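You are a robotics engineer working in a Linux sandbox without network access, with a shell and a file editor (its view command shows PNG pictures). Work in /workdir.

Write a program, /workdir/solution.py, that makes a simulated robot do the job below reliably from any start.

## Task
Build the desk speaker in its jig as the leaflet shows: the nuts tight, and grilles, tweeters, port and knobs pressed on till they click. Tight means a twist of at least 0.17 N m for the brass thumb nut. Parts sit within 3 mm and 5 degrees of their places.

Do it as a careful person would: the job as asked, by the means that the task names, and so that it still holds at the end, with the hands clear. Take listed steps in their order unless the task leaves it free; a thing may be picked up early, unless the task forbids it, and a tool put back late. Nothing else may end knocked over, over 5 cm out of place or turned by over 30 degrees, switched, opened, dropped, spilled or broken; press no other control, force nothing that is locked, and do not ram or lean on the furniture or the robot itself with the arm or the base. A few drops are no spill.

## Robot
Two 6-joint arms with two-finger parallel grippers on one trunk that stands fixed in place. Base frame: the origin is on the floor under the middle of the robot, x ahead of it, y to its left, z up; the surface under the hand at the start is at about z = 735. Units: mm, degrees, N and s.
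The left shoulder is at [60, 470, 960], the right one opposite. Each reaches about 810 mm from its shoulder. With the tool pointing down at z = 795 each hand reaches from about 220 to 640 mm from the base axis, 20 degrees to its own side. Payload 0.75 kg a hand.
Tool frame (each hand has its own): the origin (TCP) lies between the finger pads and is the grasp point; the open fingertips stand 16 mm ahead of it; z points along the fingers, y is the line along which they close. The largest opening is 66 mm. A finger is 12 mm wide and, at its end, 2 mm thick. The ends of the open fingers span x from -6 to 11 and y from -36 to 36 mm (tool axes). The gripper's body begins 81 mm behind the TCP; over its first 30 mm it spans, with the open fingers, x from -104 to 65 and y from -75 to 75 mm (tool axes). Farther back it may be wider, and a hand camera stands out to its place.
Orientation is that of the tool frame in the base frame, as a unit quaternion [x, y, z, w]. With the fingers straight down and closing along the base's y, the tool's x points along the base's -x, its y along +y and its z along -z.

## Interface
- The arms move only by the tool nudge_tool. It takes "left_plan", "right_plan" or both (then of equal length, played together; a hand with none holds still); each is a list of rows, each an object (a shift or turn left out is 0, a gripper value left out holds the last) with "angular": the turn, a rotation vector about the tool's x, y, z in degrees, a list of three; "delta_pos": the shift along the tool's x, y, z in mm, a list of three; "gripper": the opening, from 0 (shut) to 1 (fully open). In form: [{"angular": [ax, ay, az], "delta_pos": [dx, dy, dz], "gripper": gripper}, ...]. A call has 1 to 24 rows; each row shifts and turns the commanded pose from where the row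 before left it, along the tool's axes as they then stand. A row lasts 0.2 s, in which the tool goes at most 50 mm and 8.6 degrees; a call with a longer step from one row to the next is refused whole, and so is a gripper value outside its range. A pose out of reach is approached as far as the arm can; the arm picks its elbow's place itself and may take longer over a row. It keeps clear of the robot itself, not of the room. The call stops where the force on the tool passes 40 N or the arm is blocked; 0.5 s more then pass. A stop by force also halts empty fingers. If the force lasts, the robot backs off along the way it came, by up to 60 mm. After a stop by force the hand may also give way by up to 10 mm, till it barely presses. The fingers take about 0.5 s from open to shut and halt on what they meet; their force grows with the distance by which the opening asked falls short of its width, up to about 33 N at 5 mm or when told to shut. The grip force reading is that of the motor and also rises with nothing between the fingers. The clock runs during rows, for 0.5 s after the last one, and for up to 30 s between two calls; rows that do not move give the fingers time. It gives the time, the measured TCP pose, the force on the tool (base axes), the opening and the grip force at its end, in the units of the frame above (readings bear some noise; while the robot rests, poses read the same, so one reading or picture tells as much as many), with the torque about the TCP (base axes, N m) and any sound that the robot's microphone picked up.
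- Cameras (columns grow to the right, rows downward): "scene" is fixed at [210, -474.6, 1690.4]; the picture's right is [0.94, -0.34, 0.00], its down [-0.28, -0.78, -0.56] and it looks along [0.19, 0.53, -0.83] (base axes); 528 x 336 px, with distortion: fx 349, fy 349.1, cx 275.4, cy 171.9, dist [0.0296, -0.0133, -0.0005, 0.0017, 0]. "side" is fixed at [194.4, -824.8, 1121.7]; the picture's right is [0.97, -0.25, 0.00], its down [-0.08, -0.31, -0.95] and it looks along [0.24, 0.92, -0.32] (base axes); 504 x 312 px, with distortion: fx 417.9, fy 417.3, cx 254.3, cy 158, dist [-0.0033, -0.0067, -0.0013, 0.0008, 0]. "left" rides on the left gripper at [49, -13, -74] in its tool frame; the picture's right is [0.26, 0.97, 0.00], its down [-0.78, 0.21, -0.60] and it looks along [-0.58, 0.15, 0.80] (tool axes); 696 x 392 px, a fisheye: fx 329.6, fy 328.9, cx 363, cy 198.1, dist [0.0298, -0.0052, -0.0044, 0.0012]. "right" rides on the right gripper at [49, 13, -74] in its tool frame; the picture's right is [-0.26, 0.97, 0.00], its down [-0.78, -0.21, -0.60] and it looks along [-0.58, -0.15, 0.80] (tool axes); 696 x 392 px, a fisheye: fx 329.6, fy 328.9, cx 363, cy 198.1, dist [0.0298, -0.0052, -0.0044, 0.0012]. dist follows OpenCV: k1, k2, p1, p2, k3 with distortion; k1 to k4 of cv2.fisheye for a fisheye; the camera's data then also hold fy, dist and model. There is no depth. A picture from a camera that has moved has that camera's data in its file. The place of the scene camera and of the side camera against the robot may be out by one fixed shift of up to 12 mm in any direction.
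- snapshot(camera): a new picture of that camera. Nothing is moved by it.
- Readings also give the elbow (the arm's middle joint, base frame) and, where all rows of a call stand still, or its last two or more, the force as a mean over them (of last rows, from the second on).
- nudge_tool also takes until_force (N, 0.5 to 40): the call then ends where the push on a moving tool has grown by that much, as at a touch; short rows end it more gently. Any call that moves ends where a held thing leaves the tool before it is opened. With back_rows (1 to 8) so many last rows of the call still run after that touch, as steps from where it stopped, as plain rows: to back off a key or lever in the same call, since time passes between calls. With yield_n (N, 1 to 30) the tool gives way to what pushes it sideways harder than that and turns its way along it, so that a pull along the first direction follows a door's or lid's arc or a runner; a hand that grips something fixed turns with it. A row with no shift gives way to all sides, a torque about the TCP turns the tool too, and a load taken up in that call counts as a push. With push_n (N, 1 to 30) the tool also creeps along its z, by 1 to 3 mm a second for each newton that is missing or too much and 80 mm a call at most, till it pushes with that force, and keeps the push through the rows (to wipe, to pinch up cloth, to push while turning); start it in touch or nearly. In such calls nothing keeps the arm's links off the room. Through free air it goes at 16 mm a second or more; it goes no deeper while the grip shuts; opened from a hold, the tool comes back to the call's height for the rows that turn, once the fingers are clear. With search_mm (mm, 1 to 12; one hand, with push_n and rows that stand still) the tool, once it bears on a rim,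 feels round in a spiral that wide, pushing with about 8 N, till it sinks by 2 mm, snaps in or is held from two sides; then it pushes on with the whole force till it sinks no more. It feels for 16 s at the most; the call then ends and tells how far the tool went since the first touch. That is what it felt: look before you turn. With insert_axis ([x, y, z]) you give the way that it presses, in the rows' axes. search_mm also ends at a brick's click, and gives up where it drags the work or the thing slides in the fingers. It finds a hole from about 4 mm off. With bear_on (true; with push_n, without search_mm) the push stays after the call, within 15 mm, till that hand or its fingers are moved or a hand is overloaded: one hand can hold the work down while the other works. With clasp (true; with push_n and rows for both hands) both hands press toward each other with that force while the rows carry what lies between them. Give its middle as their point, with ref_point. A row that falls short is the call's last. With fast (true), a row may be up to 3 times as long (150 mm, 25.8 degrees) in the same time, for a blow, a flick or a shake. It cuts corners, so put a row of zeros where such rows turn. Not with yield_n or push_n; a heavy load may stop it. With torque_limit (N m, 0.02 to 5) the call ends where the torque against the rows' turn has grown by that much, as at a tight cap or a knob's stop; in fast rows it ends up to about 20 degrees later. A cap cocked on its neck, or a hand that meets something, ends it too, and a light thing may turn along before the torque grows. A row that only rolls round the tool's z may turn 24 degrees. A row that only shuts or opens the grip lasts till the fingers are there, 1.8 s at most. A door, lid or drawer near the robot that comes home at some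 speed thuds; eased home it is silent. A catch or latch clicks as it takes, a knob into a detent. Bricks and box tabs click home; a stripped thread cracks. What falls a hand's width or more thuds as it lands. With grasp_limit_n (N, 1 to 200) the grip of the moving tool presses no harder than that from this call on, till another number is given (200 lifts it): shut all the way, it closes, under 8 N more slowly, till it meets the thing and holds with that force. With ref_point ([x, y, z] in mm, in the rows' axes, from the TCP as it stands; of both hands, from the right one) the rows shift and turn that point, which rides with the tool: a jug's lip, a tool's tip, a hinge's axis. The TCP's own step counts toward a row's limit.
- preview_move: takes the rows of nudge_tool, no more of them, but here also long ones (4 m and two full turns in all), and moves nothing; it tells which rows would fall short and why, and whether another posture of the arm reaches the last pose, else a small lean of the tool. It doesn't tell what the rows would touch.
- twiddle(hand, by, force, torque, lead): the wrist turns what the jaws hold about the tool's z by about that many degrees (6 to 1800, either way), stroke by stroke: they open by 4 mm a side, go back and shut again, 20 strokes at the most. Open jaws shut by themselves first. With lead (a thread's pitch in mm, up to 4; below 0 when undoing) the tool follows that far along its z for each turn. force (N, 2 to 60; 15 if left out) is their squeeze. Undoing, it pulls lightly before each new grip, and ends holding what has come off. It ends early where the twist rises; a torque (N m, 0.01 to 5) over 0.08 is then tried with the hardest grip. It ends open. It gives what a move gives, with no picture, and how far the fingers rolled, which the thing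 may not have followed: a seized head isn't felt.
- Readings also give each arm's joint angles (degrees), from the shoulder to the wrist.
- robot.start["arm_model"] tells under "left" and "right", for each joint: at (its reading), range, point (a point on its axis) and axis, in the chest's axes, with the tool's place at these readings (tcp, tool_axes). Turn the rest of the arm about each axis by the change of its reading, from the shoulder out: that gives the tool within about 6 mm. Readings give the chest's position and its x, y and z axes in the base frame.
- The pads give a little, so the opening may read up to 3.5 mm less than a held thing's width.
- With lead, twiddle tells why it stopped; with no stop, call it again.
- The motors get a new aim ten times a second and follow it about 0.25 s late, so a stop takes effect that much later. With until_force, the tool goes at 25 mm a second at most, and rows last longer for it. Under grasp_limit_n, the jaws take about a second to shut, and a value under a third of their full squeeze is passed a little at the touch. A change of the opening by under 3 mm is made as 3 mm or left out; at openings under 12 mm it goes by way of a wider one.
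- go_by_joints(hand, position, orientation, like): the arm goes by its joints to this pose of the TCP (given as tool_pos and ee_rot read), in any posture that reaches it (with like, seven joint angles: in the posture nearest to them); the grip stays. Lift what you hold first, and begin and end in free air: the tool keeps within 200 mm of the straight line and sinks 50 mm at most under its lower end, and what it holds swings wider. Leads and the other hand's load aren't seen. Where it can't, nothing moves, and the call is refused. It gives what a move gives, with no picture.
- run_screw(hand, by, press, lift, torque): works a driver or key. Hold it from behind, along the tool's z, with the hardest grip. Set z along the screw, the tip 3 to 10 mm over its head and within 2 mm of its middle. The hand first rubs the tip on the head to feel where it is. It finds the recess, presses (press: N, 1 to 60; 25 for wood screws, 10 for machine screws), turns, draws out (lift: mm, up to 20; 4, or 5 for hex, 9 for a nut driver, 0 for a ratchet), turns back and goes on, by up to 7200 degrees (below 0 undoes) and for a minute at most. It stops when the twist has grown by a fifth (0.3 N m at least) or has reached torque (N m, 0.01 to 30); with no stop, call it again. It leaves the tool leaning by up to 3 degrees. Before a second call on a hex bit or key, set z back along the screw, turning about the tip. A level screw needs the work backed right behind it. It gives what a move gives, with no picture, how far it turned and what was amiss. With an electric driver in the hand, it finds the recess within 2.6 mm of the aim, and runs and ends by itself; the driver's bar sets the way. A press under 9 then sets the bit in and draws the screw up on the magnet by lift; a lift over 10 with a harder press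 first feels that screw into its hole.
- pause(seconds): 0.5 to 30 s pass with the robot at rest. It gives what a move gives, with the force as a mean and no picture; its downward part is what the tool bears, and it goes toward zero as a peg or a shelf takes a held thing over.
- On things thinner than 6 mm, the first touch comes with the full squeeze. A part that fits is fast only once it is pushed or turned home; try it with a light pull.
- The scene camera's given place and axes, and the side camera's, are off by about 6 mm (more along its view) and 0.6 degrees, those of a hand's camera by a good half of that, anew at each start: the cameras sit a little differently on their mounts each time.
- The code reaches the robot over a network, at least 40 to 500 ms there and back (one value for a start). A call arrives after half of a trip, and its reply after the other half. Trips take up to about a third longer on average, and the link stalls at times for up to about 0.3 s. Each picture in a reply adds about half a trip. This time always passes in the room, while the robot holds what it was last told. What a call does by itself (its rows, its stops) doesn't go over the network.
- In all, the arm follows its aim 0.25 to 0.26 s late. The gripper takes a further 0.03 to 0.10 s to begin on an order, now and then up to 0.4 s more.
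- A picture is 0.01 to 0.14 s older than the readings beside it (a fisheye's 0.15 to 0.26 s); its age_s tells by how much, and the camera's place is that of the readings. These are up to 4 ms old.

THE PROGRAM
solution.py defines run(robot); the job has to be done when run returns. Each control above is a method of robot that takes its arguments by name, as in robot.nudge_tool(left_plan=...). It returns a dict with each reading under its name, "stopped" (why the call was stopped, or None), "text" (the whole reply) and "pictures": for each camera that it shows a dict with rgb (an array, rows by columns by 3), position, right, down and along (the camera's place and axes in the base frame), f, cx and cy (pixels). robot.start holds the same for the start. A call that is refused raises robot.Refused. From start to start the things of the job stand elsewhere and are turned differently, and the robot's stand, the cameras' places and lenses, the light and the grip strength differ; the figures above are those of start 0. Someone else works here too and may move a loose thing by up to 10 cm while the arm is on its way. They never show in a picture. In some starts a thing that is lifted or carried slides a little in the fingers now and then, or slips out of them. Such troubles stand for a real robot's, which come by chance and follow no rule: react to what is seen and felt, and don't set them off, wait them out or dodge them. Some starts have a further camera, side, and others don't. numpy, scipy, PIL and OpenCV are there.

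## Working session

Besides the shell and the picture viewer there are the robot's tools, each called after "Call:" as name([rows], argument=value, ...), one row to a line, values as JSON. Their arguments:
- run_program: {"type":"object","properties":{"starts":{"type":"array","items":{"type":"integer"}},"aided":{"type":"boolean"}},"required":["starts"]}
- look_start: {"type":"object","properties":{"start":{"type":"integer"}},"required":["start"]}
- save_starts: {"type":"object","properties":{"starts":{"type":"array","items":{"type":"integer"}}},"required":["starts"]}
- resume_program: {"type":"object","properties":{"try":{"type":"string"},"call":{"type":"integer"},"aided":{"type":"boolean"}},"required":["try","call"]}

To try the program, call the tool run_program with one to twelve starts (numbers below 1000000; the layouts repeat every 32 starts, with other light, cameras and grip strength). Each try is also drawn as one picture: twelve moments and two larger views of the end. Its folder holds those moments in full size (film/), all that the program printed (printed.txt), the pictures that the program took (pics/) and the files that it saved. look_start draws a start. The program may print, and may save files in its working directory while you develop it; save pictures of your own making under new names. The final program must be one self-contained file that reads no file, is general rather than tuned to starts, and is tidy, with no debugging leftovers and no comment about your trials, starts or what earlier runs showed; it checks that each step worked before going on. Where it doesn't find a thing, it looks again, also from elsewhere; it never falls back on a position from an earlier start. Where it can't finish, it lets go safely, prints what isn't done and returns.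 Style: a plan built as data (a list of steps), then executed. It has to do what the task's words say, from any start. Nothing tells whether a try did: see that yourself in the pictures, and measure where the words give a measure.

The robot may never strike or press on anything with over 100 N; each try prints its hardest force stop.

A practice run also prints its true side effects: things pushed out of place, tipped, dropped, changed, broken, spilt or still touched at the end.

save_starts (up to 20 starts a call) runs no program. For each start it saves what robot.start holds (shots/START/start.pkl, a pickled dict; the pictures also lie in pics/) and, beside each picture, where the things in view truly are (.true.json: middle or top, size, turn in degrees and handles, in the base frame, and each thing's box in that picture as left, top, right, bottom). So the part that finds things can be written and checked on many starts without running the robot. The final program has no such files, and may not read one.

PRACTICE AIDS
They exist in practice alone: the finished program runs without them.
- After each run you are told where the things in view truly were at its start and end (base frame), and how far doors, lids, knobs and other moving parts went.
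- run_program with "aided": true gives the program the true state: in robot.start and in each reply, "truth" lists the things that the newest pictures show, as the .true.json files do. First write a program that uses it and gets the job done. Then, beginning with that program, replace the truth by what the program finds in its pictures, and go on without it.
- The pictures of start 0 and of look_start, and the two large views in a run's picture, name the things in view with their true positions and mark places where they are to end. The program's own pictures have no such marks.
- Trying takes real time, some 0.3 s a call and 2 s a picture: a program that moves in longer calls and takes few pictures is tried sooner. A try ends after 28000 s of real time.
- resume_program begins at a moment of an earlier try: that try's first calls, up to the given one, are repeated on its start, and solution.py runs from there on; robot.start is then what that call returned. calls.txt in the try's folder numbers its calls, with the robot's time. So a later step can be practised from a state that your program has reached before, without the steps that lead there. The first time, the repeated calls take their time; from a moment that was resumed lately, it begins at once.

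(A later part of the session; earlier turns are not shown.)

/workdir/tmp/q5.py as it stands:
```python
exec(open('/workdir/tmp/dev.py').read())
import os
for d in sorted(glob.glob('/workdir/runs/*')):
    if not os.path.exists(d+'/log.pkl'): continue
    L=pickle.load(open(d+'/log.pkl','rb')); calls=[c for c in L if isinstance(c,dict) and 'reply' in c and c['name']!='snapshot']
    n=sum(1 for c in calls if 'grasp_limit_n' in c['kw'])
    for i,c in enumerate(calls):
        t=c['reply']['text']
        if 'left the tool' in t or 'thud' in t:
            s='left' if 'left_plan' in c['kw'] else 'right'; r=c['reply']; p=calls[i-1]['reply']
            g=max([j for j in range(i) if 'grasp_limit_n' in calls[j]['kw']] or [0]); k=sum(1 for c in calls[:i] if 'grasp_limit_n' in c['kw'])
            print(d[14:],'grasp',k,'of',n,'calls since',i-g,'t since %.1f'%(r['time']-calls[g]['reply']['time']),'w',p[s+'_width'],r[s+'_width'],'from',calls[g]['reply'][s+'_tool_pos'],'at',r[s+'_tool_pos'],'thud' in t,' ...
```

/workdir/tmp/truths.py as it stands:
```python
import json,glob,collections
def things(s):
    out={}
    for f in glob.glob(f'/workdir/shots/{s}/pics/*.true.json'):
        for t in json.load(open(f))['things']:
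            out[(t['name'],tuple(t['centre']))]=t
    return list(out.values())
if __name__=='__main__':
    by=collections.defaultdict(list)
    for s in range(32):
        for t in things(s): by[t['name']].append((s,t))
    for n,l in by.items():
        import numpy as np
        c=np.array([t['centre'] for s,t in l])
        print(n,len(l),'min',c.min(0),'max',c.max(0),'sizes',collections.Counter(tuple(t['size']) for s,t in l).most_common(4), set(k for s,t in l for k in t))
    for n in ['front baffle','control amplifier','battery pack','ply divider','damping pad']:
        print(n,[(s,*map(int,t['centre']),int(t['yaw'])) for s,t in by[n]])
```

```bash
cd /workdir; cat src/l_work.py src/m_run.py; cat tmp/devtail.py tmp/build.py
```

```text
# ---------------------------------------------------------------------------------------------
# Fixing the parts
# ---------------------------------------------------------------------------------------------

GRIP_PRESSES, TIP_PRESSES = (11, 17), (14, 22, 28, 33)
RUNNING_PINCH = 2.2  # by this much the opening falls short of a nut while it runs freely
SEATED_TWIST, TIGHT_TWIST = 0.075, 0.27
MOST_TRIES = 9


class Builder(Handler):
    def set_down(self, part, step):
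        self.see_held(self.arms.look(self.hold.side), part)
        target = self.bench.cabinet @ step.seat
        self.feed(target, -3.5, (4, 40))
        self.let_go(part)
        part.T = upright(*part.T[:2, 3], target[2, 3], yaw_of(part.T))

    def lay_in(self, part, step):
        self.insert(part, step)
        self.let_go(part)

    def click_in(self, part, step):
        """Pushes the part home in the grip, or else with the fingertips on its rim."""
        arms, side = self.arms, self.hold.side
        snaps = arms.snaps
        self.insert(part, step)
        R = arms.tool(side)[:3, :3]
        corner = TIP + np.array([TIP_HALF_WIDTH * np.clip(-R[2, 0] / 0.1, -1, 1), 0, 0])
        top = pose(apply(self.held, part.kind.level * UP) - R @ corner, R)
        snapped = arms.snaps > snaps or arms.press(side, GRIP_PRESSES, self.foot)
        self.let_go(part)
        if snapped:
            return
        trace("unsnapped", arms.play(Motion(arms, side).rest(2)), self.see_seated(arms.look(side), part, step.seat))
        for _ in range(2):
            arms.go(side, lifted(top, 5), GENTLE, opening=part.kind.rim, rest=1)
            arms.go(side, lifted(top, -2.5), CREEP, rest=1)
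            trace("on top", twist_between(top, arms.tool(side), apply(top, corner)), arms.width(side))
            snapped = arms.press(side, TIP_PRESSES, corner)
            arms.rise(side, 15)
            arms.anchor(side)
            if snapped:
                return
        raise Trouble("it does not click")

    def swing(self, motion, T, start, end, force=NO_FORCE):
        """Adds the rows that turn the hand clockwise about a nut at T, from one angle to another."""
        def path(s):
            return T @ upright(0, 0, 0, -start - s * (end - start)) @ self.hold.G
        speed = 22 - 0.2 * abs(self.hold.pitch)
        return motion.through(sum(paced(path, TRAVEL, speed), []), force, self.foot)

    def start_thread(self, part, step):
        """Turns the nut on its stud till it stands a light pull. Gives its seat's pose."""
        arms, side, stroke = self.arms, self.hold.side, self.hold.stroke
        for _ in range(3):
            target = self.line_up(part, step)
            self.feed(target, 0)
            self.scrub(target, 0, LANES[:1])
            height = self.height_over(target)
            arms.play(self.swing(Motion(arms, side, True), lifted(target, height), 0, stroke, -SCRUB_FORCE * UP).rest(2))
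            trace("first stroke", stroke, twist_between(target, self.held, target[:3, 3]), arms.twist(side))
            before = self.held
            self.carry(lifted(before, 7), CREEP)
            trace("pulled", self.height_over(before))
            if self.height_over(before) < 3.5:
                self.carry(before, CREEP)
                return shifted(target, (self.held - target)[:3, 3] * (1, 1, 0))
            self.back_out(target, step)
            arms.play(self.swing(Motion(arms, side, True), lifted(target, step.entry + 14), stroke, 0).rest(3))
        raise Trouble("its thread does not catch")

    def regrip(self, T, angle):
        """Opens the fingers and turns them back round the nut."""
        side = self.hold.side
        motion = Motion(self.arms, side, True).grip(self.hold.grip.width + PICK_SLACK)
        self.arms.play(self.swing(motion, T, angle, 0).rest(2))

    def tighten(self, T):
        """Turns the nut on by small steps with the hardest grip. Gives the angle, and whether it got tight."""
        arms, side = self.arms, self.hold.side
        arms.play(Motion(arms, side).grip(0))
        angle, stride, twist = 0.0, 1.5, 0.0
        while angle + stride < self.hold.stroke and twist < TIGHT_TWIST:
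            angle += stride
            arms.play(Motion(arms, side).to(T @ upright(0, 0, 0, -angle) @ self.hold.G).rest(1))
            rise, twist = arms.twist(side) - twist, arms.twist(side)
            trace("tighten", angle, twist, twist_between(T, self.held, T[:3, 3]), arms.width(side))
            stride = np.clip(stride * (TIGHT_TWIST + 0.02 - twist) / max(rise, 0.01), 0.6, min(2 * stride, 8))
        return angle, twist >= TIGHT_TWIST

    def screw_on(self, part, step):
        """Runs the nut down stroke by stroke in a light grip, then tightens it."""
        arms, hold, side = self.arms, self.hold, self.hold.side
        seat, angle, seated = self.start_thread(part, step), hold.stroke, False
        height = self.height_over(seat)
        hold.G = upright(0, 0, 0, yaw_of(hold.G @ inv(hold.grip.tool(0, hold.pitch, 0)))) @ hold.grip.tool(0, hold.pitch, 0)
        arms.unload(side)
        for _ in range(5000 // hold.stroke):
            self.regrip(lifted(seat, height), angle)
            twist = self.see_seated(arms.look(side), part, lifted(step.seat, height))
            height = np.clip(height + (0 if twist is None else 0.7 * twist[2]), 0, step.entry)
            if seated:
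                angle, tight = self.tighten(lifted(seat, height))
                if tight:
                    return self.let_go(part)
            else:
                motion = Motion(arms, side, True).grip(hold.grip.width - RUNNING_PINCH)
                arms.play(self.swing(motion, lifted(seat, height), 0, hold.stroke).rest(2))
                angle, seated = hold.stroke, arms.twist(side) > SEATED_TWIST
                trace("stroke", height, arms.twist(side), twist_between(seat, self.held, seat[:3, 3]), arms.width(side),
                      arms.reply[side + "_grip_force"])
        self.let_go(part)
        raise Trouble("it does not get tight")

    def check(self, part, step, hold):
        """Looks whether a part that was let go sits in its seat."""
        part.T = self.bench.cabinet @ step.seat
        self.travel(hold.side, overlook(part, hold), opening=FULL_OPENING)
        twist = self.see_seated(self.arms.look(hold.side), part, step.seat)
        trace("CHECK", part.kind.name, twist)
        if step.finish == "lay_in" and twist is None:
            raise Lost("it is not in its seat")
        if step.finish == "lay_in" and (np.linalg.norm(twist[:3]) > 4.5 or np.linalg.norm(twist[3:]) > 5):
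            raise Trouble("it sits askew")

    def choose(self, step):
        """The loose part that suits a step best, and its first carry."""
        if not self.bench.loose(step.kind):
            self.look_for(step.kind)
        seat = self.bench.cabinet @ step.seat
        part, leg = min(((part, Planner(self.bench, part).first_leg(step)) for part in self.bench.loose(step.kind)),
                        key=lambda pair: pair[1].cost + distance(pair[0].T, seat) / 300)
        if leg.hold is None:
            raise Trouble(f"the {step.kind.name} is out of reach")
        trace("LEG", step.kind.name, leg.cost, leg.step.finish, leg.hold.side, leg.hold.pitch, leg.hold.stroke, part.T[:3, 3],
              yaw_and_tilt(part.T @ leg.first_turn @ leg.hold.G)[0], (self.bench.cabinet @ leg.step.seat)[:3, 3],
              yaw_and_tilt(self.bench.cabinet @ leg.step.release @ leg.last_turn @ leg.hold.G)[0])
        return part, leg

    def put_back(self, part, T):
        """Takes the held part back to where it was picked up."""
        self.travel(self.hold.side, lifted(T, 25) @ self.hold.G, part)
        self.see_held(self.arms.look(self.hold.side), part)
        self.work_down(part.kind, T, -3.5, 6)
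        self.let_go(part)
        part.T = T

    def attempt(self, part, leg):
        """One carry. A part that doesn't go in is put back."""
        self.pick(part, leg)
        source = part.T @ inv(leg.last_turn)
        try:
            self.travel(leg.hold.side, leg.step.approach(self.bench.cabinet) @ leg.hold.G, part)
            getattr(self, leg.step.finish)(part, leg.step)
        except Lost:
            raise
        except Trouble:
            if self.hold:
                self.put_back(part, source)
            raise
        if leg.step.finish != "set_down":
            self.check(part, leg.step, leg.hold)

    def fit(self, step):
        """Does one step of the plan, trying again where something goes wrong."""
        for _ in range(MOST_TRIES):
            part, leg = self.choose(step)
            try:
                self.attempt(part, leg)
                if leg.step is step:
                    return self.bench.mark_fitted(part)
            except Lost as trouble:
                trace("LOST", step.kind.name, trouble)
                near, self.hold = (self.held if self.hold else part.T)[:3, 3], None
                self.bench.parts.remove(part)
                self.look_for(step.kind, near)
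            except Trouble as trouble:
                trace("TROUBLE", step.kind.name, trouble)
        raise Trouble(f"the {step.kind.name} could not be fitted")

    def withdraw(self):
        for side in SIDES:
            self.travel(side, parking(side), rest=0)


# ---------------------------------------------------------------------------------------------
# The plan, in the leaflet's order
# ---------------------------------------------------------------------------------------------

# The fingers have room beside the battery only while they lean away from the near wall.
LEANING = Slant((18.5, 0, 0), (0, 12, 0), (-0.7, 0, 0))
DROPPED = Slant((0, 0, 0), (0, 0, 0), (0, 0, 7))
BATTERY_CORNER = Slant((18.5, 33, 0), (-4, 0, 0), (-2, -3, 0))
DIVIDER_CORNER = Slant((-60.4, 0, 0), (0, -5, 0), (3, 0, 0))

PLAN = [
    Step(BATTERY, (-26, 0, FLOOR), 7.5, "lay_in", release=LEANING, slant=BATTERY_CORNER, hover=(0, 0, 28)),
    Step(AMPLIFIER, (31, 0, FLOOR), 9.0, "lay_in", hover=(-3, 0, 28)),
    Step(DIVIDER, (0, -42, FLOOR), 61.0, "lay_in", slant=DIVIDER_CORNER, stop=(0, 42, FLOOR)),
    Step(DIVIDER, (0, 42, FLOOR), 61.0, "lay_in", slant=DIVIDER_CORNER),
    Step(PAD, (0, -84.5, FLOOR), 54.0, "lay_in", release=DROPPED, stop=(0, 84.5, FLOOR)),
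    Step(PAD, (0, 84.5, FLOOR), 54.0, "lay_in", release=DROPPED),
    Step(BAFFLE, (0, 0, RIM), 20.0, "lay_in", hover=(42, 0, 9)),
    *[Step(NUT, (x, y, FACE), 8.3, "screw_on", hover=(0, 0, 22)) for x, y in STUDS],
    *[Step(DRIVER, (-18, y, FACE - 21), 21.0, "lay_in") for y in (78, -78)],
    *[Step(GRILLE, (-18, y, FACE), 9.0, "click_in") for y in (78, -78)],
    Step(PORT, (-26, 0, FACE - 35.4), 35.4, "click_in"),
    *[Step(TWEETER, (38, y, FACE - 10.5), 10.5, "click_in") for y in (78, -78)],
    *[Step(KNOB, (39, y, FACE + 1), 10.0, "click_in") for y in (16, -16)],
]


def run(robot):
    builder = Builder(robot)
    builder.survey()
    for step in PLAN:
        try:
            builder.fit(step)
        except Trouble as trouble:
            print(trouble)
    builder.withdraw()


# ---- development only ----
import pickle as _pickle, traceback as _traceback, time as _time
np.set_printoptions(suppress=True, precision=2, linewidth=250)
_LOG, _STATE = [], {"calls": 0, "time": 0.0, "file": None}


def _short(x):
    if isinstance(x, (float, np.floating)): return "%.2f" % x
    if isinstance(x, np.ndarray): return "[" + " ".join("%.1f" % v if abs(v) >= 10 else "%.2f" % v for v in x.ravel()) + "]"
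    if isinstance(x, tuple): return "(" + " ".join(map(_short, x)) + ")"
    return str(x)


def trace(*a):
    if _STATE["file"] is None: _STATE["file"] = open("trace.txt", "w")
    print("%d %.0fs" % (_STATE["calls"], _STATE["time"]), *map(_short, a), file=_STATE["file"], flush=True)


def trace_fit(tag, view, things, others=()):
    im = (255 * (np.clip(view.image, 0, 255) / 255.) ** .8 * np.where(view.free, 1, .8)[..., None]).astype(np.uint8)[..., ::-1]
    z = cv2.warpAffine(im, np.array([[2, 0, 0], [0, 2, 0]], float), (1392, 784), flags=cv2.INTER_CUBIC)
    for sh, T in things:
        rows, st = sh.seen(view, T, [o for o in others if o[1] is not T], most=5000)
        if not len(rows): continue
        px, n = view.normals(apply(T, rows[:, :3]), rows[:, 3:6] @ T[:3, :3].T); off, m = view.edge_offsets(px, n, st, 2)
        for p, o, k in zip(px, off, m):
            cv2.circle(z, tuple(np.rint(p * 32).astype(int)), 18, (0, 255, 0) if abs(o) < 1 and k > .02 else (255, 0, 255), -1, cv2.LINE_AA, 4)
    cv2.imwrite("o%04d_%s.jpg" % (_STATE["calls"], tag), z, [cv2.IMWRITE_JPEG_QUALITY, 85])
    _LOG.append(dict(fit=tag, call=_STATE["calls"], side=view.side, q=view.q, cam=view.T, tool=view.tool, poses=[T for _, T in things]))


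class _Proxy:
    def __init__(self, robot):
        self._robot, self.start, self.Refused = robot, robot.start, robot.Refused
        _LOG.append(dict(start=self._slim(robot.start)))

    @staticmethod
    def _slim(r):
        r = dict(r)
        if r.get("pictures"): r["pictures"] = {c: {k: v for k, v in p.items() if k != "rgb"} for c, p in r["pictures"].items()}
        return r

    def __getattr__(self, name):
        def call(**kw):
            _STATE["calls"] += 1
            if _STATE["time"] > _STATE.get("limit", 4000): raise RuntimeError("time limit")
            try: r = getattr(self._robot, name)(**kw)
            except self.Refused as e:
                trace("REFUSED", name, str(e)[:200]); _LOG.append(dict(name=name, kw=kw, refused=str(e))); raise
            _STATE["time"] = r.get("time", _STATE["time"])
            _LOG.append(dict(name=name, kw=kw, reply=self._slim(r)))
            odd = [l for l in r["text"].split("\n") if l and not (l.startswith(("left_", "right_", "chest", "time", "stops so far")) or "joints allow" in l)]
            if name != "snapshot" and (odd or r.get("stopped")): trace("SAID", name, r.get("stopped"), " | ".join(odd)[:420])
            return r
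        return call


def _variant_shaft():
    AMPLIFIER.grips = [Grip((8, s * 16, 62), 6, range(0, 360, 30)) for s in SIGNS]


def _variant_search():
    own = Handler.scrub

    def scrub(self, target, radius, lanes=LANES):
        if len(lanes) < 2: return own(self, target, radius, lanes)
        arms, side, caught = self.arms, self.hold.side, self.height_over(target)
        axis = (arms.tool(side)[:3, :3].T @ -UP).round(3).tolist()
        arms.call("nudge_tool", **{side + "_plan": [{}] * 3}, push_n=8, search_mm=4, insert_axis=axis)
        arms.aim[side], arms.anchored[side] = arms.reading(side), False
        trace("searched", caught, twist_between(target, self.held, target[:3, 3]))
        return self.height_over(target) < caught - 2
    Handler.scrub = scrub


def _variant_strip():
    own = Builder.tighten

    def tighten(self, T):
        angle, tight = own(self, T)
        if tight and not _STATE.get("stripped"):
            _STATE["stripped"], arms, side = True, self.arms, self.hold.side
            for _ in range(14):
                if angle + 3 > self.hold.stroke: break
                angle += 3
                arms.play(Motion(arms, side).to(T @ upright(0, 0, 0, -angle) @ self.hold.G).rest(1))
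                trace("overtighten", angle, arms.twist(side), twist_between(T, self.held, T[:3, 3]), arms.width(side))
        return angle, tight
    Builder.tighten = tighten


def _variant_trust():
    def start_thread(self, part, step):
        arms, side, stroke = self.arms, self.hold.side, self.hold.stroke
        target = self.line_up(part, step)
        self.feed(target, 0)
        self.scrub(target, 0, LANES[:4] + (0,))
        height = self.height_over(target)
        arms.play(self.swing(Motion(arms, side, True), lifted(target, height), 0, stroke, -SCRUB_FORCE * UP).rest(2))
        trace("first stroke", stroke, twist_between(target, self.held, target[:3, 3]), arms.twist(side))
        self.carry(self.held, CREEP)
        return target
    Builder.start_thread = start_thread


def _variant_short():
    global MOST_TRIES
    MOST_TRIES = 4
    _STATE["limit"] = 800


_run = run


def run(robot):
    global PLAN
    key = tuple(round(v) for v in robot.start["left_tool_pos"])
    near = [k for k in _STEPS if np.abs(np.subtract(k, key)).max() < 3]
    if near:
        PLAN = [PLAN[i] for i in _STEPS[near[0]][0]]
        for name in _STEPS[near[0]][1]: globals()['_variant_' + name]()
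    began = _time.time()
    try: _run(_Proxy(robot))
    except Exception: print(_traceback.format_exc()[-900:])
    finally:
        print("robot %.0f s, real %.0f s, %d calls" % (_STATE["time"], _time.time() - began, _STATE["calls"]))
        _pickle.dump(_LOG, open("log.pkl", "wb"))
"""build.py [final] [start:steps ...]"""
import sys,glob,pickle,re,ast
src=''.join(open(f).read() for f in sorted(glob.glob('/workdir/src/[a-z]_*.py')))
if sys.argv[1:2]==['final']:
    lines=src.split('\n'); drop=set()
    for n in ast.walk(ast.parse(src)):
        if isinstance(n,ast.Expr) and isinstance(n.value,ast.Call) and getattr(n.value.func,'id','').startswith('trace'): drop|=set(range(n.lineno-1,n.end_lineno))
    src='\n'.join(l for i,l in enumerate(lines) if i not in drop)
else:
    steps={}
    for a in sys.argv[1:]:
        s,l,*v=a.split(':'); st=pickle.load(open(f'/workdir/shots/{s}/start.pkl','rb'))
        steps[tuple(round(v) for v in st['left_tool_pos'])]=([int(i) for i in l.split(',') if i] if l!='all' else list(range(20)),v)
    src+=open('/workdir/tmp/devtail.py').read()+f'\n\n_STEPS = {steps}\n'
compile(src,'solution.py','exec'); open('/workdir/solution.py','w').write(src)
```

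```bash
cd /workdir; cat tmp/mock.py tmp/ct.py tmp/dev.py tmp/q4.py; ls -d runs/* tries/* 2>/dev/null | tail -20; ls
```

```text
import sys,os,pickle,numpy as np
os.makedirs('/tmp/mock',exist_ok=True); os.chdir('/tmp/mock'); sys.path.insert(0,'/workdir/tmp')
exec(open('/workdir/solution.py').read())
from truths import things
KINDS={'control amplifier':(AMPLIFIER,90),'battery pack':(BATTERY,90),'ply divider':(DIVIDER,0),'damping pad':(PAD,90),'front baffle':(BAFFLE,90),'brass thumb nut':(NUT,0),'full range driver':(DRIVER,0),'driver grille':(GRILLE,0),'small tweeter':(TWEETER,0)}
def layout(s):
    W=[[KINDS[t['name']][0],upright(*t['centre'][:2],t['foot_top_z'][0],t['yaw']+KINDS[t['name']][1])] for t in things(s)]
    B=[T for k,T in W if k is BAFFLE][0]; C=upright(B[0,3]+70,B[1,3]-328,CABINET_FOOT); rng=np.random.default_rng(s)
    for k,n in ((NUT,4),(DRIVER,2),(GRILLE,2),(TWEETER,2),(PORT,1),(KNOB,2)):
        while sum(w[0] is k for w in W)<n:
            T=upright(*(C[:2,3]+rng.uniform((-190,-480),(130,-190))),TABLE)
            if all(distance(T,U)>k.radius+j.radius+15 for j,U in W): W.append([k,T])
    return W,C
class Mock:
    class Refused(Exception): pass
    def __init__(s,n):
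        s.start=st=pickle.load(open(f'/workdir/shots/{n}/start.pkl','rb')); s.W,s.C=layout(n); s.t=0; s.held={}
        rd=lambda h:pose(st[h+'_tool_pos'],Rotation.from_quat(st[h+'_ee_rot']).as_matrix())
        s.cmd={h:rd(h) for h in SIDES}; s.q={h:joints_of(h,rd(h)) for h in SIDES}; s.w=dict.fromkeys(SIDES,66.)
        s.given={h:inv(rd(h))@picture_pose(st['pictures'][h]) for h in SIDES}; s.mount={h:find_mount(st['pictures'][h],s.given[h])[0] for h in SIDES}
        s.err={h:np.random.default_rng(n+len(h)).normal(0,1,6)*[1,.4,.6,2,1.5,2] for h in SIDES}; s.rack=[T for k,T in s.W if k is DIVIDER]; s.rack=s.rack[0]*.5+s.rack[1]*.5
    def true(s,h): return chain(h,s.q[h]+s.err[h])[2]
    def step(s,h):
        c=joints_of(h,s.cmd[h]); old=s.q[h].copy()
        if h in s.held: k=s.held[h][0][0]; c=c-lead_for(h,s.q[h],k.weight*UP,apply(s.held[h][1],k.middle))
        a,b=(c-joint_lag(h,s.q[h],k*np.ones(6)*1.1) for k in (1,-1)); s.q[h]=np.clip(s.q[h],a,b)
        if h in s.held:
            k=s.held[h][0][0]; U=inv(s.C)@s.true(h)@s.held[h][1]; U0=inv(s.C)@chain(h,old+s.err[h])[2]@s.held[h][1]
            if abs(U[0,3])<70 and abs(U[1,3])<140:
                low={NUT:FACE+7,GRILLE:FACE+1,PORT:FACE-33,TWEETER:FACE-8,KNOB:FACE+3}.get(k,-99)
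                if U[2,3]<low and U[2,3]<U0[2,3]: s.q[h]=old; s.snap|=np.random.rand()<.05
                if k is NUT and U[2,3]>FACE+9 and U[2,3]>U0[2,3] and s.t-s.__dict__.get("fast_t",-99)<6: s.q[h]=old
        if stretch(h,s.cmd[h])>597 or abs(c[5])>175: trace('MOCK reach',stretch(h,s.cmd[h]),c)
        if h in s.held: w,G=s.held[h]; w[1]=s.true(h)@G
    def tq(s): return float(np.random.choice([0.02,0.02,0.1,0.3]))
    def reply(s,text=''):
        s.t+=.7; r=dict(stopped=None,text=text,time=s.t)
        for h in SIDES:
            T=chain(h,s.q[h])[2]; r.update({h+'_tool_pos':T[:3,3].round(1),h+'_ee_rot':Rotation.from_matrix(T[:3,:3]).as_quat().round(3),h+'_width':s.w[h],h+'_force':[0,0,0],h+'_torque':[0,0,s.tq()],h+'_grip_force':0,h+'_joint angles':np.insert(s.q[h]*JOINT_SIGNS[h],2,0).round(1)})
        return r
    def grip(s,h,g):
        if h in s.held and g>s.w[h]:
            w=s.held.pop(h)[0]; U=inv(s.C)@w[1]; w[1]=upright(*w[1][:2,3],w[0].foot,yaw_of(w[1]))
            for st in PLAN:
                if st.kind is w[0] and distance(st.seat,U)<6: w[1][2,3]=CABINET_FOOT+st.seat[2,3]
        if g==0 and h not in s.held:
            tip=apply(s.true(h),TIP); d,w,gr=min(((np.linalg.norm(apply(w[1],gr.point)-tip),w,gr) for w in s.W for gr in w[0].grips),key=lambda a:a[0])
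            if d<8: s.held[h]=w,inv(s.true(h))@w[1]; s.w[h]=gr.width-1
        if h not in s.held: s.w[h]=g
    def nudge_tool(s,**kw):
        s.snap=False
        if kw.get('fast'): s.fast_t=s.t
        for h in SIDES:
            rows=kw.get(h+'_plan',[]); assert len(rows)<=24
            for r in rows:
                d,a=r.get('delta_pos',[0,0,0]),r.get('angular',[0,0,0]); k=3 if kw.get('fast') else 1; assert np.linalg.norm(d)<=50*k and np.linalg.norm(a)<=8.6*k
                s.cmd[h]=s.cmd[h]@pose(d,rot(a)); s.step(h); s.t+=.2
                if 'gripper' in r: s.grip(h,66*r['gripper'])
        s.snap|=any(apply(s.true(h),TIP)[2]<CABINET_FOOT+FACE-8 and h not in s.held and abs(s.true(h)[1,3]-s.C[1,3])<140 and abs(s.true(h)[0,3]-s.C[0,3])<80 for h in SIDES)
        return s.reply('snap' if s.snap else '')
    def go_by_joints(s,hand,position,orientation,like): s.cmd[hand]=pose(position,Rotation.from_quat(orientation).as_matrix()); s.step(hand); return s.reply()
    def pause(s,seconds): return s.reply()
    def twiddle(s,hand,**k): s.held.pop(hand,0); s.w[hand]=33; return s.reply('twist')
    def snapshot(s,camera):
        h=camera; p=dict(s.start['pictures'][h]); T=chain(h,s.q[h])[2]@s.given[h]; p.update(position=T[:3,3],right=T[:3,0],down=T[:3,1],along=T[:3,2])
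        v=View(p,s.true(h)@s.mount[h]); px=np.dstack(np.meshgrid(np.arange(696.),np.arange(392.))).reshape(-1,2)
        col=cast_scene([(CABINET.shape,s.C),(RACK,s.rack)]+[(k.shape,U) for k,U in s.W],v.eye,v.rays(px))[1].reshape(392,696,3)
        for c in finger_pieces(s.w[h]): v.hide(apply(s.true(h),c),1)
        p['rgb']=(col*np.where(v.free,1,.1)[...,None]).astype(np.uint8); return dict(stopped=None,text='',pictures={h:p})
if __name__=='__main__':
    m=Mock(int(sys.argv[1]))
    if sys.argv[2:]: PLAN=[PLAN[int(i)] for i in sys.argv[2].split(',')]
    MOST_TRIES=4; run(m)
    for k,T in m.W:
        U=inv(m.C)@T
        if abs(U[0,3])<70 and abs(U[1,3])<140: print(k.name,U[:3,3],'%.1f %.1f'%(yaw_of(U),tilt_of(U)))
"""ct.py run_start [from [to]] : compact trace"""
import sys,re
r=sys.argv[1]; a=int(sys.argv[2]) if len(sys.argv)>2 else 0; b=int(sys.argv[3]) if len(sys.argv)>3 else 10**9
out=[];cur=''
def nums(s): return [float(x) for x in re.findall(r'-?\d+\.?\d*',s)]
def f(v): return ' '.join(('%.1f'%x).replace('-0.0','0').replace('0.0','0') if abs(x)<.05 else ('%.1f'%x if abs(x)<100 else '%.0f'%x) for x in v)
for l in open(f'/workdir/runs/{r}/trace.txt'):
    m=re.match(r'(\d+) (\d+)s (.*)',l)
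    if not m: continue
    c,t,s=int(m[1]),m[2],m[3]
    if not a<=c<=b: continue
    w=s.split()[0]; n=nums(s)
    if w in('places','kind','calibrate','calibration','mount','cabinet','host','down','lean') or 'go_by_j' in s and w=='SAID': continue
    if w=='feed': cur+=' f%.0f/%.0f'%(n[0],n[3]); continue
    if w=='scrub': cur+=' s%.0f'%n[3]; continue
    if w=='held':
        big=max(map(abs,n[2:8]))>2 or (n[8]>n[0]+.12)
        if big: cur+=' held(%.2f %s)'%((n[8],f(n[9:])) if n[8]>n[0]+.12 else (n[0],f(n[2:8])))
        continue
    if w=='line': cur+=' L'; continue
    if w=='shut': cur+=' shut%.1f'%n[0]; continue
    if w=='sight': cur+=' sight(q%.2f %s)'%(n[2],f(n[3:6]+n[8:])); continue
    if w=='dipped': cur+=' dip(%s)'%f(n[:3]); continue
    if w=='press': cur+=' p%.0f/%.1f'%(n[0],n[3]); continue
    if w=='stroke': cur+=' st(%.1f %.2f)'%(n[0],n[1]); continue
    if w=='tighten': cur+=' t%.0f/%.2f'%(n[0],n[1]); continue
    if w=='seated': cur+=' seat(q%.2f %s)'%(n[2],f(n[3:])); continue
    if w=='CHECK': continue
    s=re.sub(r'(-?\d+\.\d)\d',r'\1',s)
    if w=='LEG': out.append(cur); cur='%d %ss %s'%(c,t,s[4:150])
    else: cur+=' |%d %s|'%(c,s[:150])
out.append(cur); print('\n'.join(x for x in out if x))
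import sys,glob,pickle,json,time
for f in sorted(glob.glob('/workdir/src/[a-z]_*.py')): exec(compile(open(f).read(),f,'exec'))
np.set_printoptions(suppress=True,precision=2,linewidth=200)
def loadpic(f):
    p=json.load(open(f.replace('.png','.json')))
    p={k:(np.array(v) if isinstance(v,list) else v) for k,v in p.items()}
    p['rgb']=cv2.imread(f)[...,::-1].copy(); return p
def campose(p): return pose(p['position'],Rotation.from_matrix(np.array([p['right'],p['down'],p['along']]).T).as_matrix())
def overlay(view,things,s=2,box=None,others=(),gamma=.8,rgb=None):
    im=view.image if rgb is None else rgb
    im=(255*(np.clip(im,0,255)/255.)**gamma*np.where(view.free,1,.8)[...,None]).astype(np.uint8)[...,::-1]
    x0,y0,x1,y1=box or (0,0,*view.size)
    z=cv2.warpAffine(im,np.array([[s,0,-x0*s],[0,s,-y0*s]],float),(int((x1-x0)*s),int((y1-y0)*s)),flags=cv2.INTER_CUBIC)
    for i,(sh,T) in enumerate(things):
        rows,st=sh.seen(view,T,[t for j,t in enumerate(things) if j!=i]+list(others),most=5000)
        if not len(rows): continue
        px,n=view.normals(apply(T,rows[:,:3]),rows[:,3:6]@T[:3,:3].T); off,m=view.edge_offsets(px,n,st,2)
        for p,o,k in zip(px,off,m): cv2.circle(z,tuple(np.rint((p-[x0,y0])*s*16).astype(int)),14,(0,255,0) if abs(o)<1 and k>.02 else (255,0,255),-1,cv2.LINE_AA,4)
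    return z
def tile(ims,cols,out='/workdir/tmp/a.png'):
    ims=list(ims)
    while len(ims)%cols: ims.append(np.zeros_like(ims[0]))
    cv2.imwrite(out,np.vstack([np.hstack(ims[i:i+cols]) for i in range(0,len(ims),cols)]))
def trace(*a): print(*[np.round(x,2) if isinstance(x,(float,np.ndarray)) else x for x in a])
NAMES={'amplifier':'control amplifier','battery':'battery pack','divider':'ply divider','pad':'damping pad','baffle':'front baffle','nut':'brass thumb nut','driver':'full range driver','grille':'driver grille','tweeter':'small tweeter'}
def trace_fit(*a): pass
exec(open('/workdir/tmp/dev.py').read())
ims=[]
for run,s in (('013_start12','left'),('013_start12','right'),('013_start9','left')):
    L=pickle.load(open(f'/workdir/runs/{run}/log.pkl','rb')); st=L[0]['start']
    p=loadpic(f'/workdir/runs/{run}/pics/000_{s}.png')
    T=pose(st[s+'_tool_pos'],Rotation.from_quat(st[s+'_ee_rot']).as_matrix()); given=inv(T)@campose(p)
    m,share=find_mount(p,given); print(run,s,share,twist_between(given,m,TIP),st[s+'_width'],p['f'])
    v=View(p,m); ims.append(overlay(v,[(FingerOutline(66),pose())],1.2,(130,80,640,392),gamma=.5))
def ov(run,n): 
    im=cv2.imread(sorted(glob.glob(f'/workdir/runs/{run}/o{n:04d}*'))[0])[160:784,260:1280]; return cv2.resize(im,ims[0].shape[1::-1],interpolation=cv2.INTER_AREA)
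print([f[-18:] for f in sorted(glob.glob('/workdir/runs/013_start12/o0*'))][:26])
ims+=[ov('013_start12',n) for n in (29,40,150)]
tile(ims,3)
runs/010_start2
runs/010_start3
runs/011_start0
runs/011_start1
runs/011_start2
runs/011_start3
runs/012_start0
runs/012_start1
runs/013_start0
runs/013_start12
runs/013_start16
runs/013_start17
runs/013_start18
runs/013_start2
runs/013_start23
runs/013_start24
runs/013_start3
runs/013_start5
runs/013_start7
runs/013_start9
pics
runs
shots
solution.py
src
src_008
start0
tmp
```

View /workdir/start0/pics/000_scene.png

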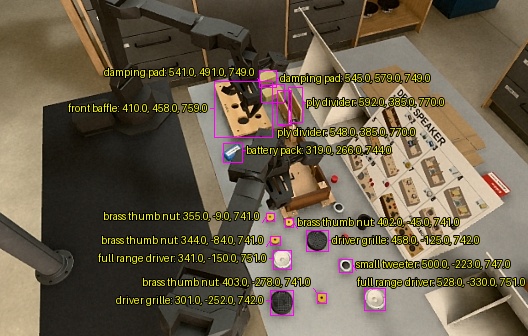

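```bash
cd /workdir; cp -r src src_013; ls shots | tr '\n' ' '; ls shots/0 shots/0/pics; for s in 0 9 7; do echo "== $s"; python tmp/ct.py 013_start$s | cut -c1-900; done
```

```text
0 1 10 11 12 13 14 15 16 17 18 19 2 20 21 22 23 24 25 26 27 28 29 3 30 31 4 5 6 7 8 9 shots/0:
pics
start.pkl

shots/0/pics:
000_left.json
000_left.png
000_left.true.json
000_right.json
000_right.png
000_right.true.json
000_scene.json
000_scene.png
000_scene.true.json
000_side.json
000_side.png
000_side.true.json
== 0
 |18 lacking []|
18 31s battery 2.5 lay_in left 0 0 [320.4 268.7 735.0] 20.9 [457.1 133.8 743.1] -89.3 sight(q0.62 -0.1 2.4 -0.4 0) shut36.1 L L f9/11 f6/6 f2/4 dip(-0.9 -0.5 2.5) f-2/-1 seat(q0.64 0.6 0.5 -0.4 1.3 0.1 -0.3)
40 102s amplifier 3.4 lay_in left 16 0 [324.7 66.8 735.0] 10.1 [514.1 134.4 743.1] 0.6 sight(q0.50 -0.2 3.1 -1.0 -0.1) shut46.9 L L f10/10 f5/5 f1/1 f-2/1 seat(q0.54 0 -0.3 1.3 -0.2 -0.6 -0.3)
59 139s divider 0.6 lay_in left 0 0 [549.5 392.2 740.0] -89.4 [483.5 92.1 743.1] 0.6 sight(q0.76 -1.1 4.7 1.7 -0.1) shut4.8 L f65/65 f60/60 f56/56 f56/55 dip(-1.6 -2.8 59.5) f55/59 s58 s58 s58 s58 s57 s56 f52/54 f50/49 f45/45 f31/33 f19/24 s21 f8/11 s7 f2/2 f-2/-0 seat(q0.60 -3.4 -1.4 5.9 -2.0 2.8 0) |98 TROUBLE divider it sits askew|
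98 212s divider 0.3 lay_in left 0 0 [478.7 89.6 749.1] 0.6 [483.5 92.1 743.1] 0.6 sight(q0.67 0.1 0.3 4.4 0.1) shut4.8 L f65/67 f63/64 f59/59 f56/55 dip(-2.7 -1.3 55.2) f51/49 f45/44 f30/37 s34 f20/22 f8/10 f5/6 f1/5 seat(q0.63 -3.6 -2.2 6.1 -3.7 2.7 0.3) |126 TROUBLE divider it sits askew|
126 258s divider 0.3 lay_in left 0 0 [478.5 87.9 749.3] 0.9 [483.5 92.1 743.1] 0.6 sight(q0.70 0.6 1.4 0.9 -0.3) shut5.1 L f66/66 f62/60 f56/54 dip(-3.4 -2.0 59.3) f55/59 s57 s56 f52/56 s55 s53 f45/52 s51 s49 f45/49 s48 s47 s47 s46 f45/46 f32/36 s36 s36 s36 s36 s36 s38 s36 s36 s36 s37 L held(0.59 0.1 -0.7 -4.3 -1.0 10.3 -1.0) L held(0.75 1.6 -0.4 -6.2 -0.6 3.2 0.1) L L f63/62 f57/58 f56/55 dip(-2.8 -2.2 55.5) f51/50 f45/46 f31/35 s33 s31 f17/28 s28 s29 s28 s28 s28 s28 s28 s29 s28 s28 L L f64/64 f59/59 f56/56 dip(-4.1 -1.1 55.0) f50/51 f45/46 f32/32 f18/28 s29 s29 s29 s29 s28 s28 s28 s28 s28 s28 f20/21 f17/21 s21 s21 s21 s21 s21 s21 s21 s21 s21 s21 |246 TROUBLE divider it does not go in|
246 491s divider 0.3 lay_in left 0 0 [479.5 89.3 749.3] 0.6 [483.5 92.1 743.1] 0.6 sight(q0.62 -0.9 0.4 -0.2 1.2) shut4.8 L f63/64 f59/58 f56/58 dip(-3.5 -1.7 54.6) f50/51 f45/46 f32/32 f18/17 f8/9 f4/5 f0/5 seat(q0.46 0.1 -1.8 0.4 1.9 1.3 -0.4)
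271 530s divider 0.6 lay_in left 0 0 [593.5 392.5 740.0] -89.4 [482.6 176.1 743.1] 0.6 sight(q0.75 -0.4 -1.1 0.8 0.1) shut4.8 L f65/66 f61/62 f58/57 f56/55 dip(-1.1 -0.2 55.4) f51/50 f45/45 held(0.55 -5.8 -2.6 -13.0 2.2 14.9 -2.6) L L f64/64 f60/60 f56/55 dip(0 -0.9 59.8) f55/59 s59 s58 s59 s58 s58 s58 s58 s57 s57 s58 L L f63/63 f59/58 f56/56 dip(-0.2 -0.2 56.3) f52/55 s56 s55 s56 s56 s55 s55 s55 s53 f45/50 s50 s50 s49 s51 s49 s50 s49 s51 s49 s51 held(0.88 -1.1 0.7 -0.7 -2.1 12.8 0.5) f29/36 s34 s33 f29/34 s30 f25/25 f21/23 f18/20 f16/18 f14/18 s17 s17 s17 s17 s16 s16 s16 s16 s16 s16 |368 TROUBLE divider it does not go in|
368 727s divider 0.6 lay_in left 0 0 [593.2 391.0 740.0] -89.4 [482.6 176.1 743.1] 0.6 sight(q0.72 -0.2 5.5 0.8 0.1) shut4.8 L held(0.63 -3.4 -1.6 -6.9 2.4 22.3 -4.2) L L f65/66 f61/62 f58/58 f56/57 dip(-2.0 -1.6 55.9) f51/51 f45/47 f33/42 s42 s43 s41 s44 s42 s44 s41 s43 s41 s45 held(0.58 -0.9 -0.7 -1.2 2.5 -0.8 -1.5) L L f65/66 f61/62 f58/57
== 9
 |18 lacking []|
18 36s baffle 6.3 lay_in left 0 0 [414.7 406.2 755.0] -90.2 [483.2 78.3 804.0] -90.2 sight(q0.90 -0.4 2.6 1.4 0) shut30.7 held(0.78 -0.2 1.2 -0.8 0.6 0.9 2.2) L L f21/23 f19/19 f14/16 f11/12 f7/9 f4/4 f-1/4 seat(q0.83 0.2 2.0 1.1 0.2 -0.3 0.1)
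41 116s nut 3.4 screw_on left 0 225 [356.2 59.1 735.0] -15.0 [433.8 198.5 813.0] 74.7 sight(q0.88 -0.2 2.1 0.8 0) sight(q0.58 0 0.1 -0.2 0) shut23.8 L L f10/11 f7/7 f2/7 s7 |59 first stroke 225 [0.2 1.2 5.9 -0.5 0.3 135.3] 0.0| |60 pulled 1.2| seat(q0.58 -0.3 0.7 -0.4 1.3 0.3 0) st(6.2 0.04) seat(q0.60 0.3 1.4 -1.6 0.2 0.1 0) st(5.1 0.07) seat(q0.59 0.4 1.8 -1.6 1.6 0.4 0) st(4.0 0.08) seat(q0.61 0.3 1.7 -1.0 0.7 -0.4 0) t2/0.07 t4/0.06 t10/-0.01 t18/-0.00 t26/0.04 t34/0.01 t42/0.05 t50/-0.03 t58/0.04 t66/-0.00 t74/0.04 t82/0.04 t90/0.07 t98/0.04 t106/0.01 t114/0.04 t122/-0.01 t130/0.00 t138/0.06 t146/0.08 t154/0.03 t162/0.04 t170/0.06 t178/0.04 t186/0.01 t194/0.05 t202/0.02 t210/-0.01 t218/0.09 seat(q0.60 0.4 1.5 -0.6 1.0 0.3 0) t2/-0.01 t4/0.07 t10/0.01 t18/0.04 t26/0.01 t34/0.01 t42/0.03 t50/0.04 t58/0.05 t66/0.05 t74/0.02 t82/-0.00 t90/0.07 t98/0.03 t106/0.02 t114/0.05 t122/0.03 t130
262 463s nut 11.0 screw_on right 32 90 [357.1 -149.2 735.0] -30.0 [532.7 -42.0 813.0] 89.7 sight(q0.86 -1.4 -1.8 -0.5 0) sight(q0.85 -0.7 0.3 0.7 0) shut22.4 L L L f9/7 f3/6 s6 |283 first stroke 90 [-0.6 1.1 5.1 0.4 0.5 -90.6] -0.1| |284 pulled 0.5| seat(q0.80 -0.3 0.6 1.1 0.1 -0.1 0) st(6.2 -0.01) seat(q0.75 -0.3 0.7 0 0.3 0.1 0) st(6.2 -0.01) seat(q0.77 -0.3 0.7 -0.2 0.3 0 0) st(6.0 -0.03) seat(q0.78 -0.3 0.4 -0.2 0 0 0) st(5.9 -0.03) seat(q0.80 -0.3 0.4 -0.3 0.2 -0.1 0) st(5.7 -0.01) seat(q0.77 -0.3 0.4 -0.3 0.1 0.1 0) st(5.5 -0.00) seat(q0.78 -0.3 0.1 -0.2 -0.1 0.2 0) st(5.3 -0.04) seat(q0.74 -0.3 0.5 -0.5 0.2 -0.1 0) st(5.0 -0.00) seat(q0.74 -0.2 0.6 -0.5 0.1 0.1 0) st(4.6 -0.06) seat(q0.76 -0.3 0.4 -0.2 0.1 0.1 0) st(4.4 0.02) seat(q0.73 -0.2 0.4 -0.3 0.2 0.1 0) st(4.2 -0.02) seat(q0.70 -0.3 0.1 -0.2 0 -0.2 0) st(4.0 0.01) seat(q0.66 -0.3 0.1 -0.3 0 0.2 0) st(3.8 -0.02) seat(q0.70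 
== 7
 |18 lacking []|
18 34s battery 2.6 lay_in left 8 0 [354.3 114.0 735.0] -2.5 [460.5 78.0 743.1] -89.2 sight(q0.52 1.2 0.2 -0.3 0) shut36.1 L L f8/6 f2/2 dip(0.8 1.2 2.7) f-2/-2 f-2/-2 seat(q0.66 0.4 0.4 0.4 1.8 2.2 0.2)
40 109s amplifier 1.4 lay_in left 8 0 [293.6 322.8 735.0] -86.0 [517.5 77.9 743.1] -30.0 sight(q0.75 0.9 -0.2 0.7 0.1) shut4.7 L L L f12/10 f6/3 f-2/-1 f-2/-1 seat(q0.64 0.6 -0.5 0.6 -0.2 -0.2 -0.3)
62 149s divider 1.6 lay_in left 8 0 [554.9 335.1 740.0] -90.1 [486.5 35.9 743.1] -0.0 sight(q0.65 -1.5 13.9 1.3 0) shut4.9 L f65/66 f61/60 f56/56 dip(-3.4 -2.8 57.5) f53/54 f50/54 f45/47 held(0.32 -1.4 0.3 0.3 -2.2 -1.3 0.1) f33/38 s36 f22/24 f8/11 s10 s5 f0/3 f-2/1 seat(q0.74 9.1 0 -33.2 3.8 6.5 1.6) |95 TROUBLE divider it sits askew|
95 213s divider 1.6 lay_in left 8 0 [598.9 335.0 740.0] -90.1 [486.5 35.9 743.1] -0.0 sight(q0.69 -1.7 14.6 0.8 0) shut4.9 L f63/62 f58/56 f56/54 dip(0.2 1.9 57.4) f53/53 f45/46 held(0.47 -0.9 -0.7 -0.6 2.4 1.3 -0.8) f32/32 f18/29 s27 f13/27 s25 f11/25 s23 f9/23 s21 s19 f8/19 s19 s19 s17 f8/14 s12 f8/10 f5/7 f3/5 seat(q0.84 0.3 -2.1 -16.9 -0.3 -11.3 0.3) |140 TROUBLE divider it sits askew|
140 305s divider 2.3 lay_in left 16 0 [492.6 33.6 726.8] 0.3 [486.5 35.9 743.1] -0.0 sight(q0.54 -0.5 1.1 0 -0.1) |146 LOST divider the fingers came down on something| |149 look for divider [492.2 34.7 726.8] True [497.2 20.0 743.6]|
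149 323s divider 2.0 lay_in left 16 0 [497.2 20.0 743.6] -15.9 [486.5 35.9 743.1] -0.0 sight(q0.22 0.7 13.6 0.1 4.6) |151 LOST divider it is not where it was| |154 look for divider [497.2 20.0 743.6] True [494.5 22.4 743.4]|
154 332s divider 1.9 lay_in left 16 0 [494.5 22.4 743.4] -13.9 [486.6 119.9 743.1] -0.0 sight(q0.19 0.2 14.3 0.1 3.4) |156 LOST divider it is not where it was| |159 look for divider [494.5 22.4 743.4] True [493.8 22.4 743.4]|
159 341s divider 1.9 lay_in left 16 0 [493.8 22.4 743.4] -14.4 [486.6 119.9 743.1] -0.0 sight(q0.26 8.2 11.2 1.1 5.0) shut6.0 L f65/66 f62/62 f58/58 f56/54 dip(-2.5 -2.0 56.1) f52/51 f45/46 f31/33 f19/24 s24 s25 s23 s25 s24 s25 s22 s25 s23 s26 L L f63/63 f58/58 f56/56 dip(-2.9 -1.8 55.3) f51/50 f45/45 f31/31 f17/23 s22 s24 s24 s25 s23 s25 s21 f8/11 s11 s12 s11 s13 s11 s13 s11 s12 s11 s13 L L f63/63 f59/59 f56/56 dip(-3.0 -1.7 54.9) f50/49 f45/46 f32/33 f19/23 s21 s24 s22 s24 s22 s24 s20 f8/12 s11 s12 s12 s14 s12 s12 s11 s13 s11 s13 held(0.66 -2.8 0.3 -13.0 2.9 9.7 -9.8) f32/33 f29/33 f26/31 s29 s28 f24/28 s28 s28 s27 s27 s27 s28 s28 s29 s27 s28 |281 TROUBLE divider it does not go in|
281 609s divider 2.0 lay_in left 16 0 [503.5 33.5 743.4] -9.4 [486.6 119.9 743.1] -0.0 sight(q0.20 5.1 1.8 0.7 4.3) |283 LOST divider it is not where it was| |286 look for divider [503.5 33.5 743.4] True [505.0 17.2 743.2]|
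286 616s divider 1.9 lay_in left 16 0 [505.0 17.2 743.2] -23.7 [486.6 119.9 743.1] -0.0 sight(q0.29 -6.4 13.7 -0.9 4.6) shut4.9 L f66/66 f62/62 f57/58 f56/56 dip(-2.6 -0.4 54.9) f50/53 f45/45 f31/33 f19/24 s24 s25 s24 s25 s23 s27 s23 s25 s23 s26 L L f63/64 f59/59 f56/57 dip(-2.6 -2.1 55.9) f51/51 f45/45 f31/31 f17/20 s19 s22 s20 s22 s21 s21 s18 f8/12 s12 s13 s12 s14 s12 s14 s11 s15 s12 s14 L L f63/63 f58/59 f56/56 dip(-2.3 -0.5 55.7) f51/52 f45/44 f30/29 f15/19 s18 s20 s18 s20 s18 s21 s17 f8/12
```

```bash
cd /workdir; grep -l " pad " runs/013_*/trace.txt; for s in 0 2 3 5 7 9 12 16 17 18 23 24; do grep -h -E "LEG pad" runs/013_start$s/trace.txt | sed "s/^/$s: /" | cut -c1-140; done; grep -h REFUSED runs/013_*/trace.txt | cut -c1-200 | awk '{$1="";$2=""; print}' | sort | uniq -c | head; python tmp/q5.py | tail -12 | cut -c1-250
```

```text
runs/013_start16/trace.txt
runs/013_start3/trace.txt
runs/013_start5/trace.txt
3: 323 636s LEG pad 7.11 set_down left 0 0 [552.3 391.9 735.0] -4.33 [294.3 40.0 735.0] -90.00
3: 324 636s LEG pad 7.11 set_down left 0 0 [552.3 391.9 735.0] -4.33 [294.3 40.0 735.0] -90.00
3: 325 636s LEG pad 7.11 set_down left 0 0 [552.3 391.9 735.0] -4.33 [294.3 40.0 735.0] -90.00
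3: 326 636s LEG pad 7.11 set_down left 0 0 [552.3 391.9 735.0] -4.33 [294.3 40.0 735.0] -90.00
3: 327 636s LEG pad 0.52 lay_in left 0 0 [552.3 391.9 735.0] -4.33 [483.9 117.3 743.1] 0.30
3: 328 636s LEG pad 0.52 lay_in left 0 0 [552.3 391.9 735.0] -4.33 [483.9 117.3 743.1] 0.30
3: 329 636s LEG pad 0.52 lay_in left 0 0 [552.3 391.9 735.0] -4.33 [483.9 117.3 743.1] 0.30
3: 330 636s LEG pad 0.52 lay_in left 0 0 [552.3 391.9 735.0] -4.33 [483.9 117.3 743.1] 0.30
5: 210 382s LEG pad 1.40 lay_in left 8 0 [609.3 475.5 735.0] 7.42 [529.9 114.8 743.1] 0.16
5: 212 386s LEG pad 1.40 lay_in left 8 0 [609.3 475.5 735.0] 7.42 [529.9 114.8 743.1] 0.16
5: 214 388s LEG pad 1.40 lay_in left 8 0 [609.3 475.5 735.0] 7.42 [529.9 114.8 743.1] 0.16
5: 216 390s LEG pad 1.40 lay_in left 8 0 [609.3 475.5 735.0] 7.42 [529.9 114.8 743.1] 0.16
16: 285 566s LEG pad 9.56 set_down left 0 0 [545.3 293.3 735.0] 5.29 [288.9 0.00 735.0] -90.00
16: 299 596s LEG pad 4.45 lay_in right 0 0 [287.8 -0.36 735.0] 89.84 [478.3 -157.4 743.1] -0.42
16: 323 645s LEG pad 6.01 lay_in left 16 0 [544.6 383.5 735.0] -14.85 [479.5 11.6 743.1] -0.42
     13   REFUSED go_by_joints it found no way there; nothing moved
008_start16 grasp 7 of 7 calls since 1 t since 2.2 w 31.2 0.0 from [358.7, 260.0, 775.3] at [358.9, 260.7, 803.0] False True stopped in row 4 (
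008_start2 grasp 1 of 8 calls since 2 t since 4.0 w 4.8 0.0 from [381.8, 29.6, 820.6] at [381.8, 31.7, 902.5] False True stopped in row 5 (
008_start5 grasp 2 of 10 calls since 3 t since 6.4 w 36.8 0.0 from [346.1, 118.2, 759.4] at [460.2, 52.1, 839.8] False True stopped in row 12 
013_start3 grasp 4 of 5 calls since 53 t since 117.1 w 4.9 66.1 from [551.0, 305.4, 804.3] at [226.6, 424.9, 904.5] True False d
013_start5 grasp 10 of 10 calls since 2 t since 3.5 w 31.4 0.0 from [402.1, 360.4, 769.7] at [405.2, 359.9, 850.7] False True stopped in row 5 (
```

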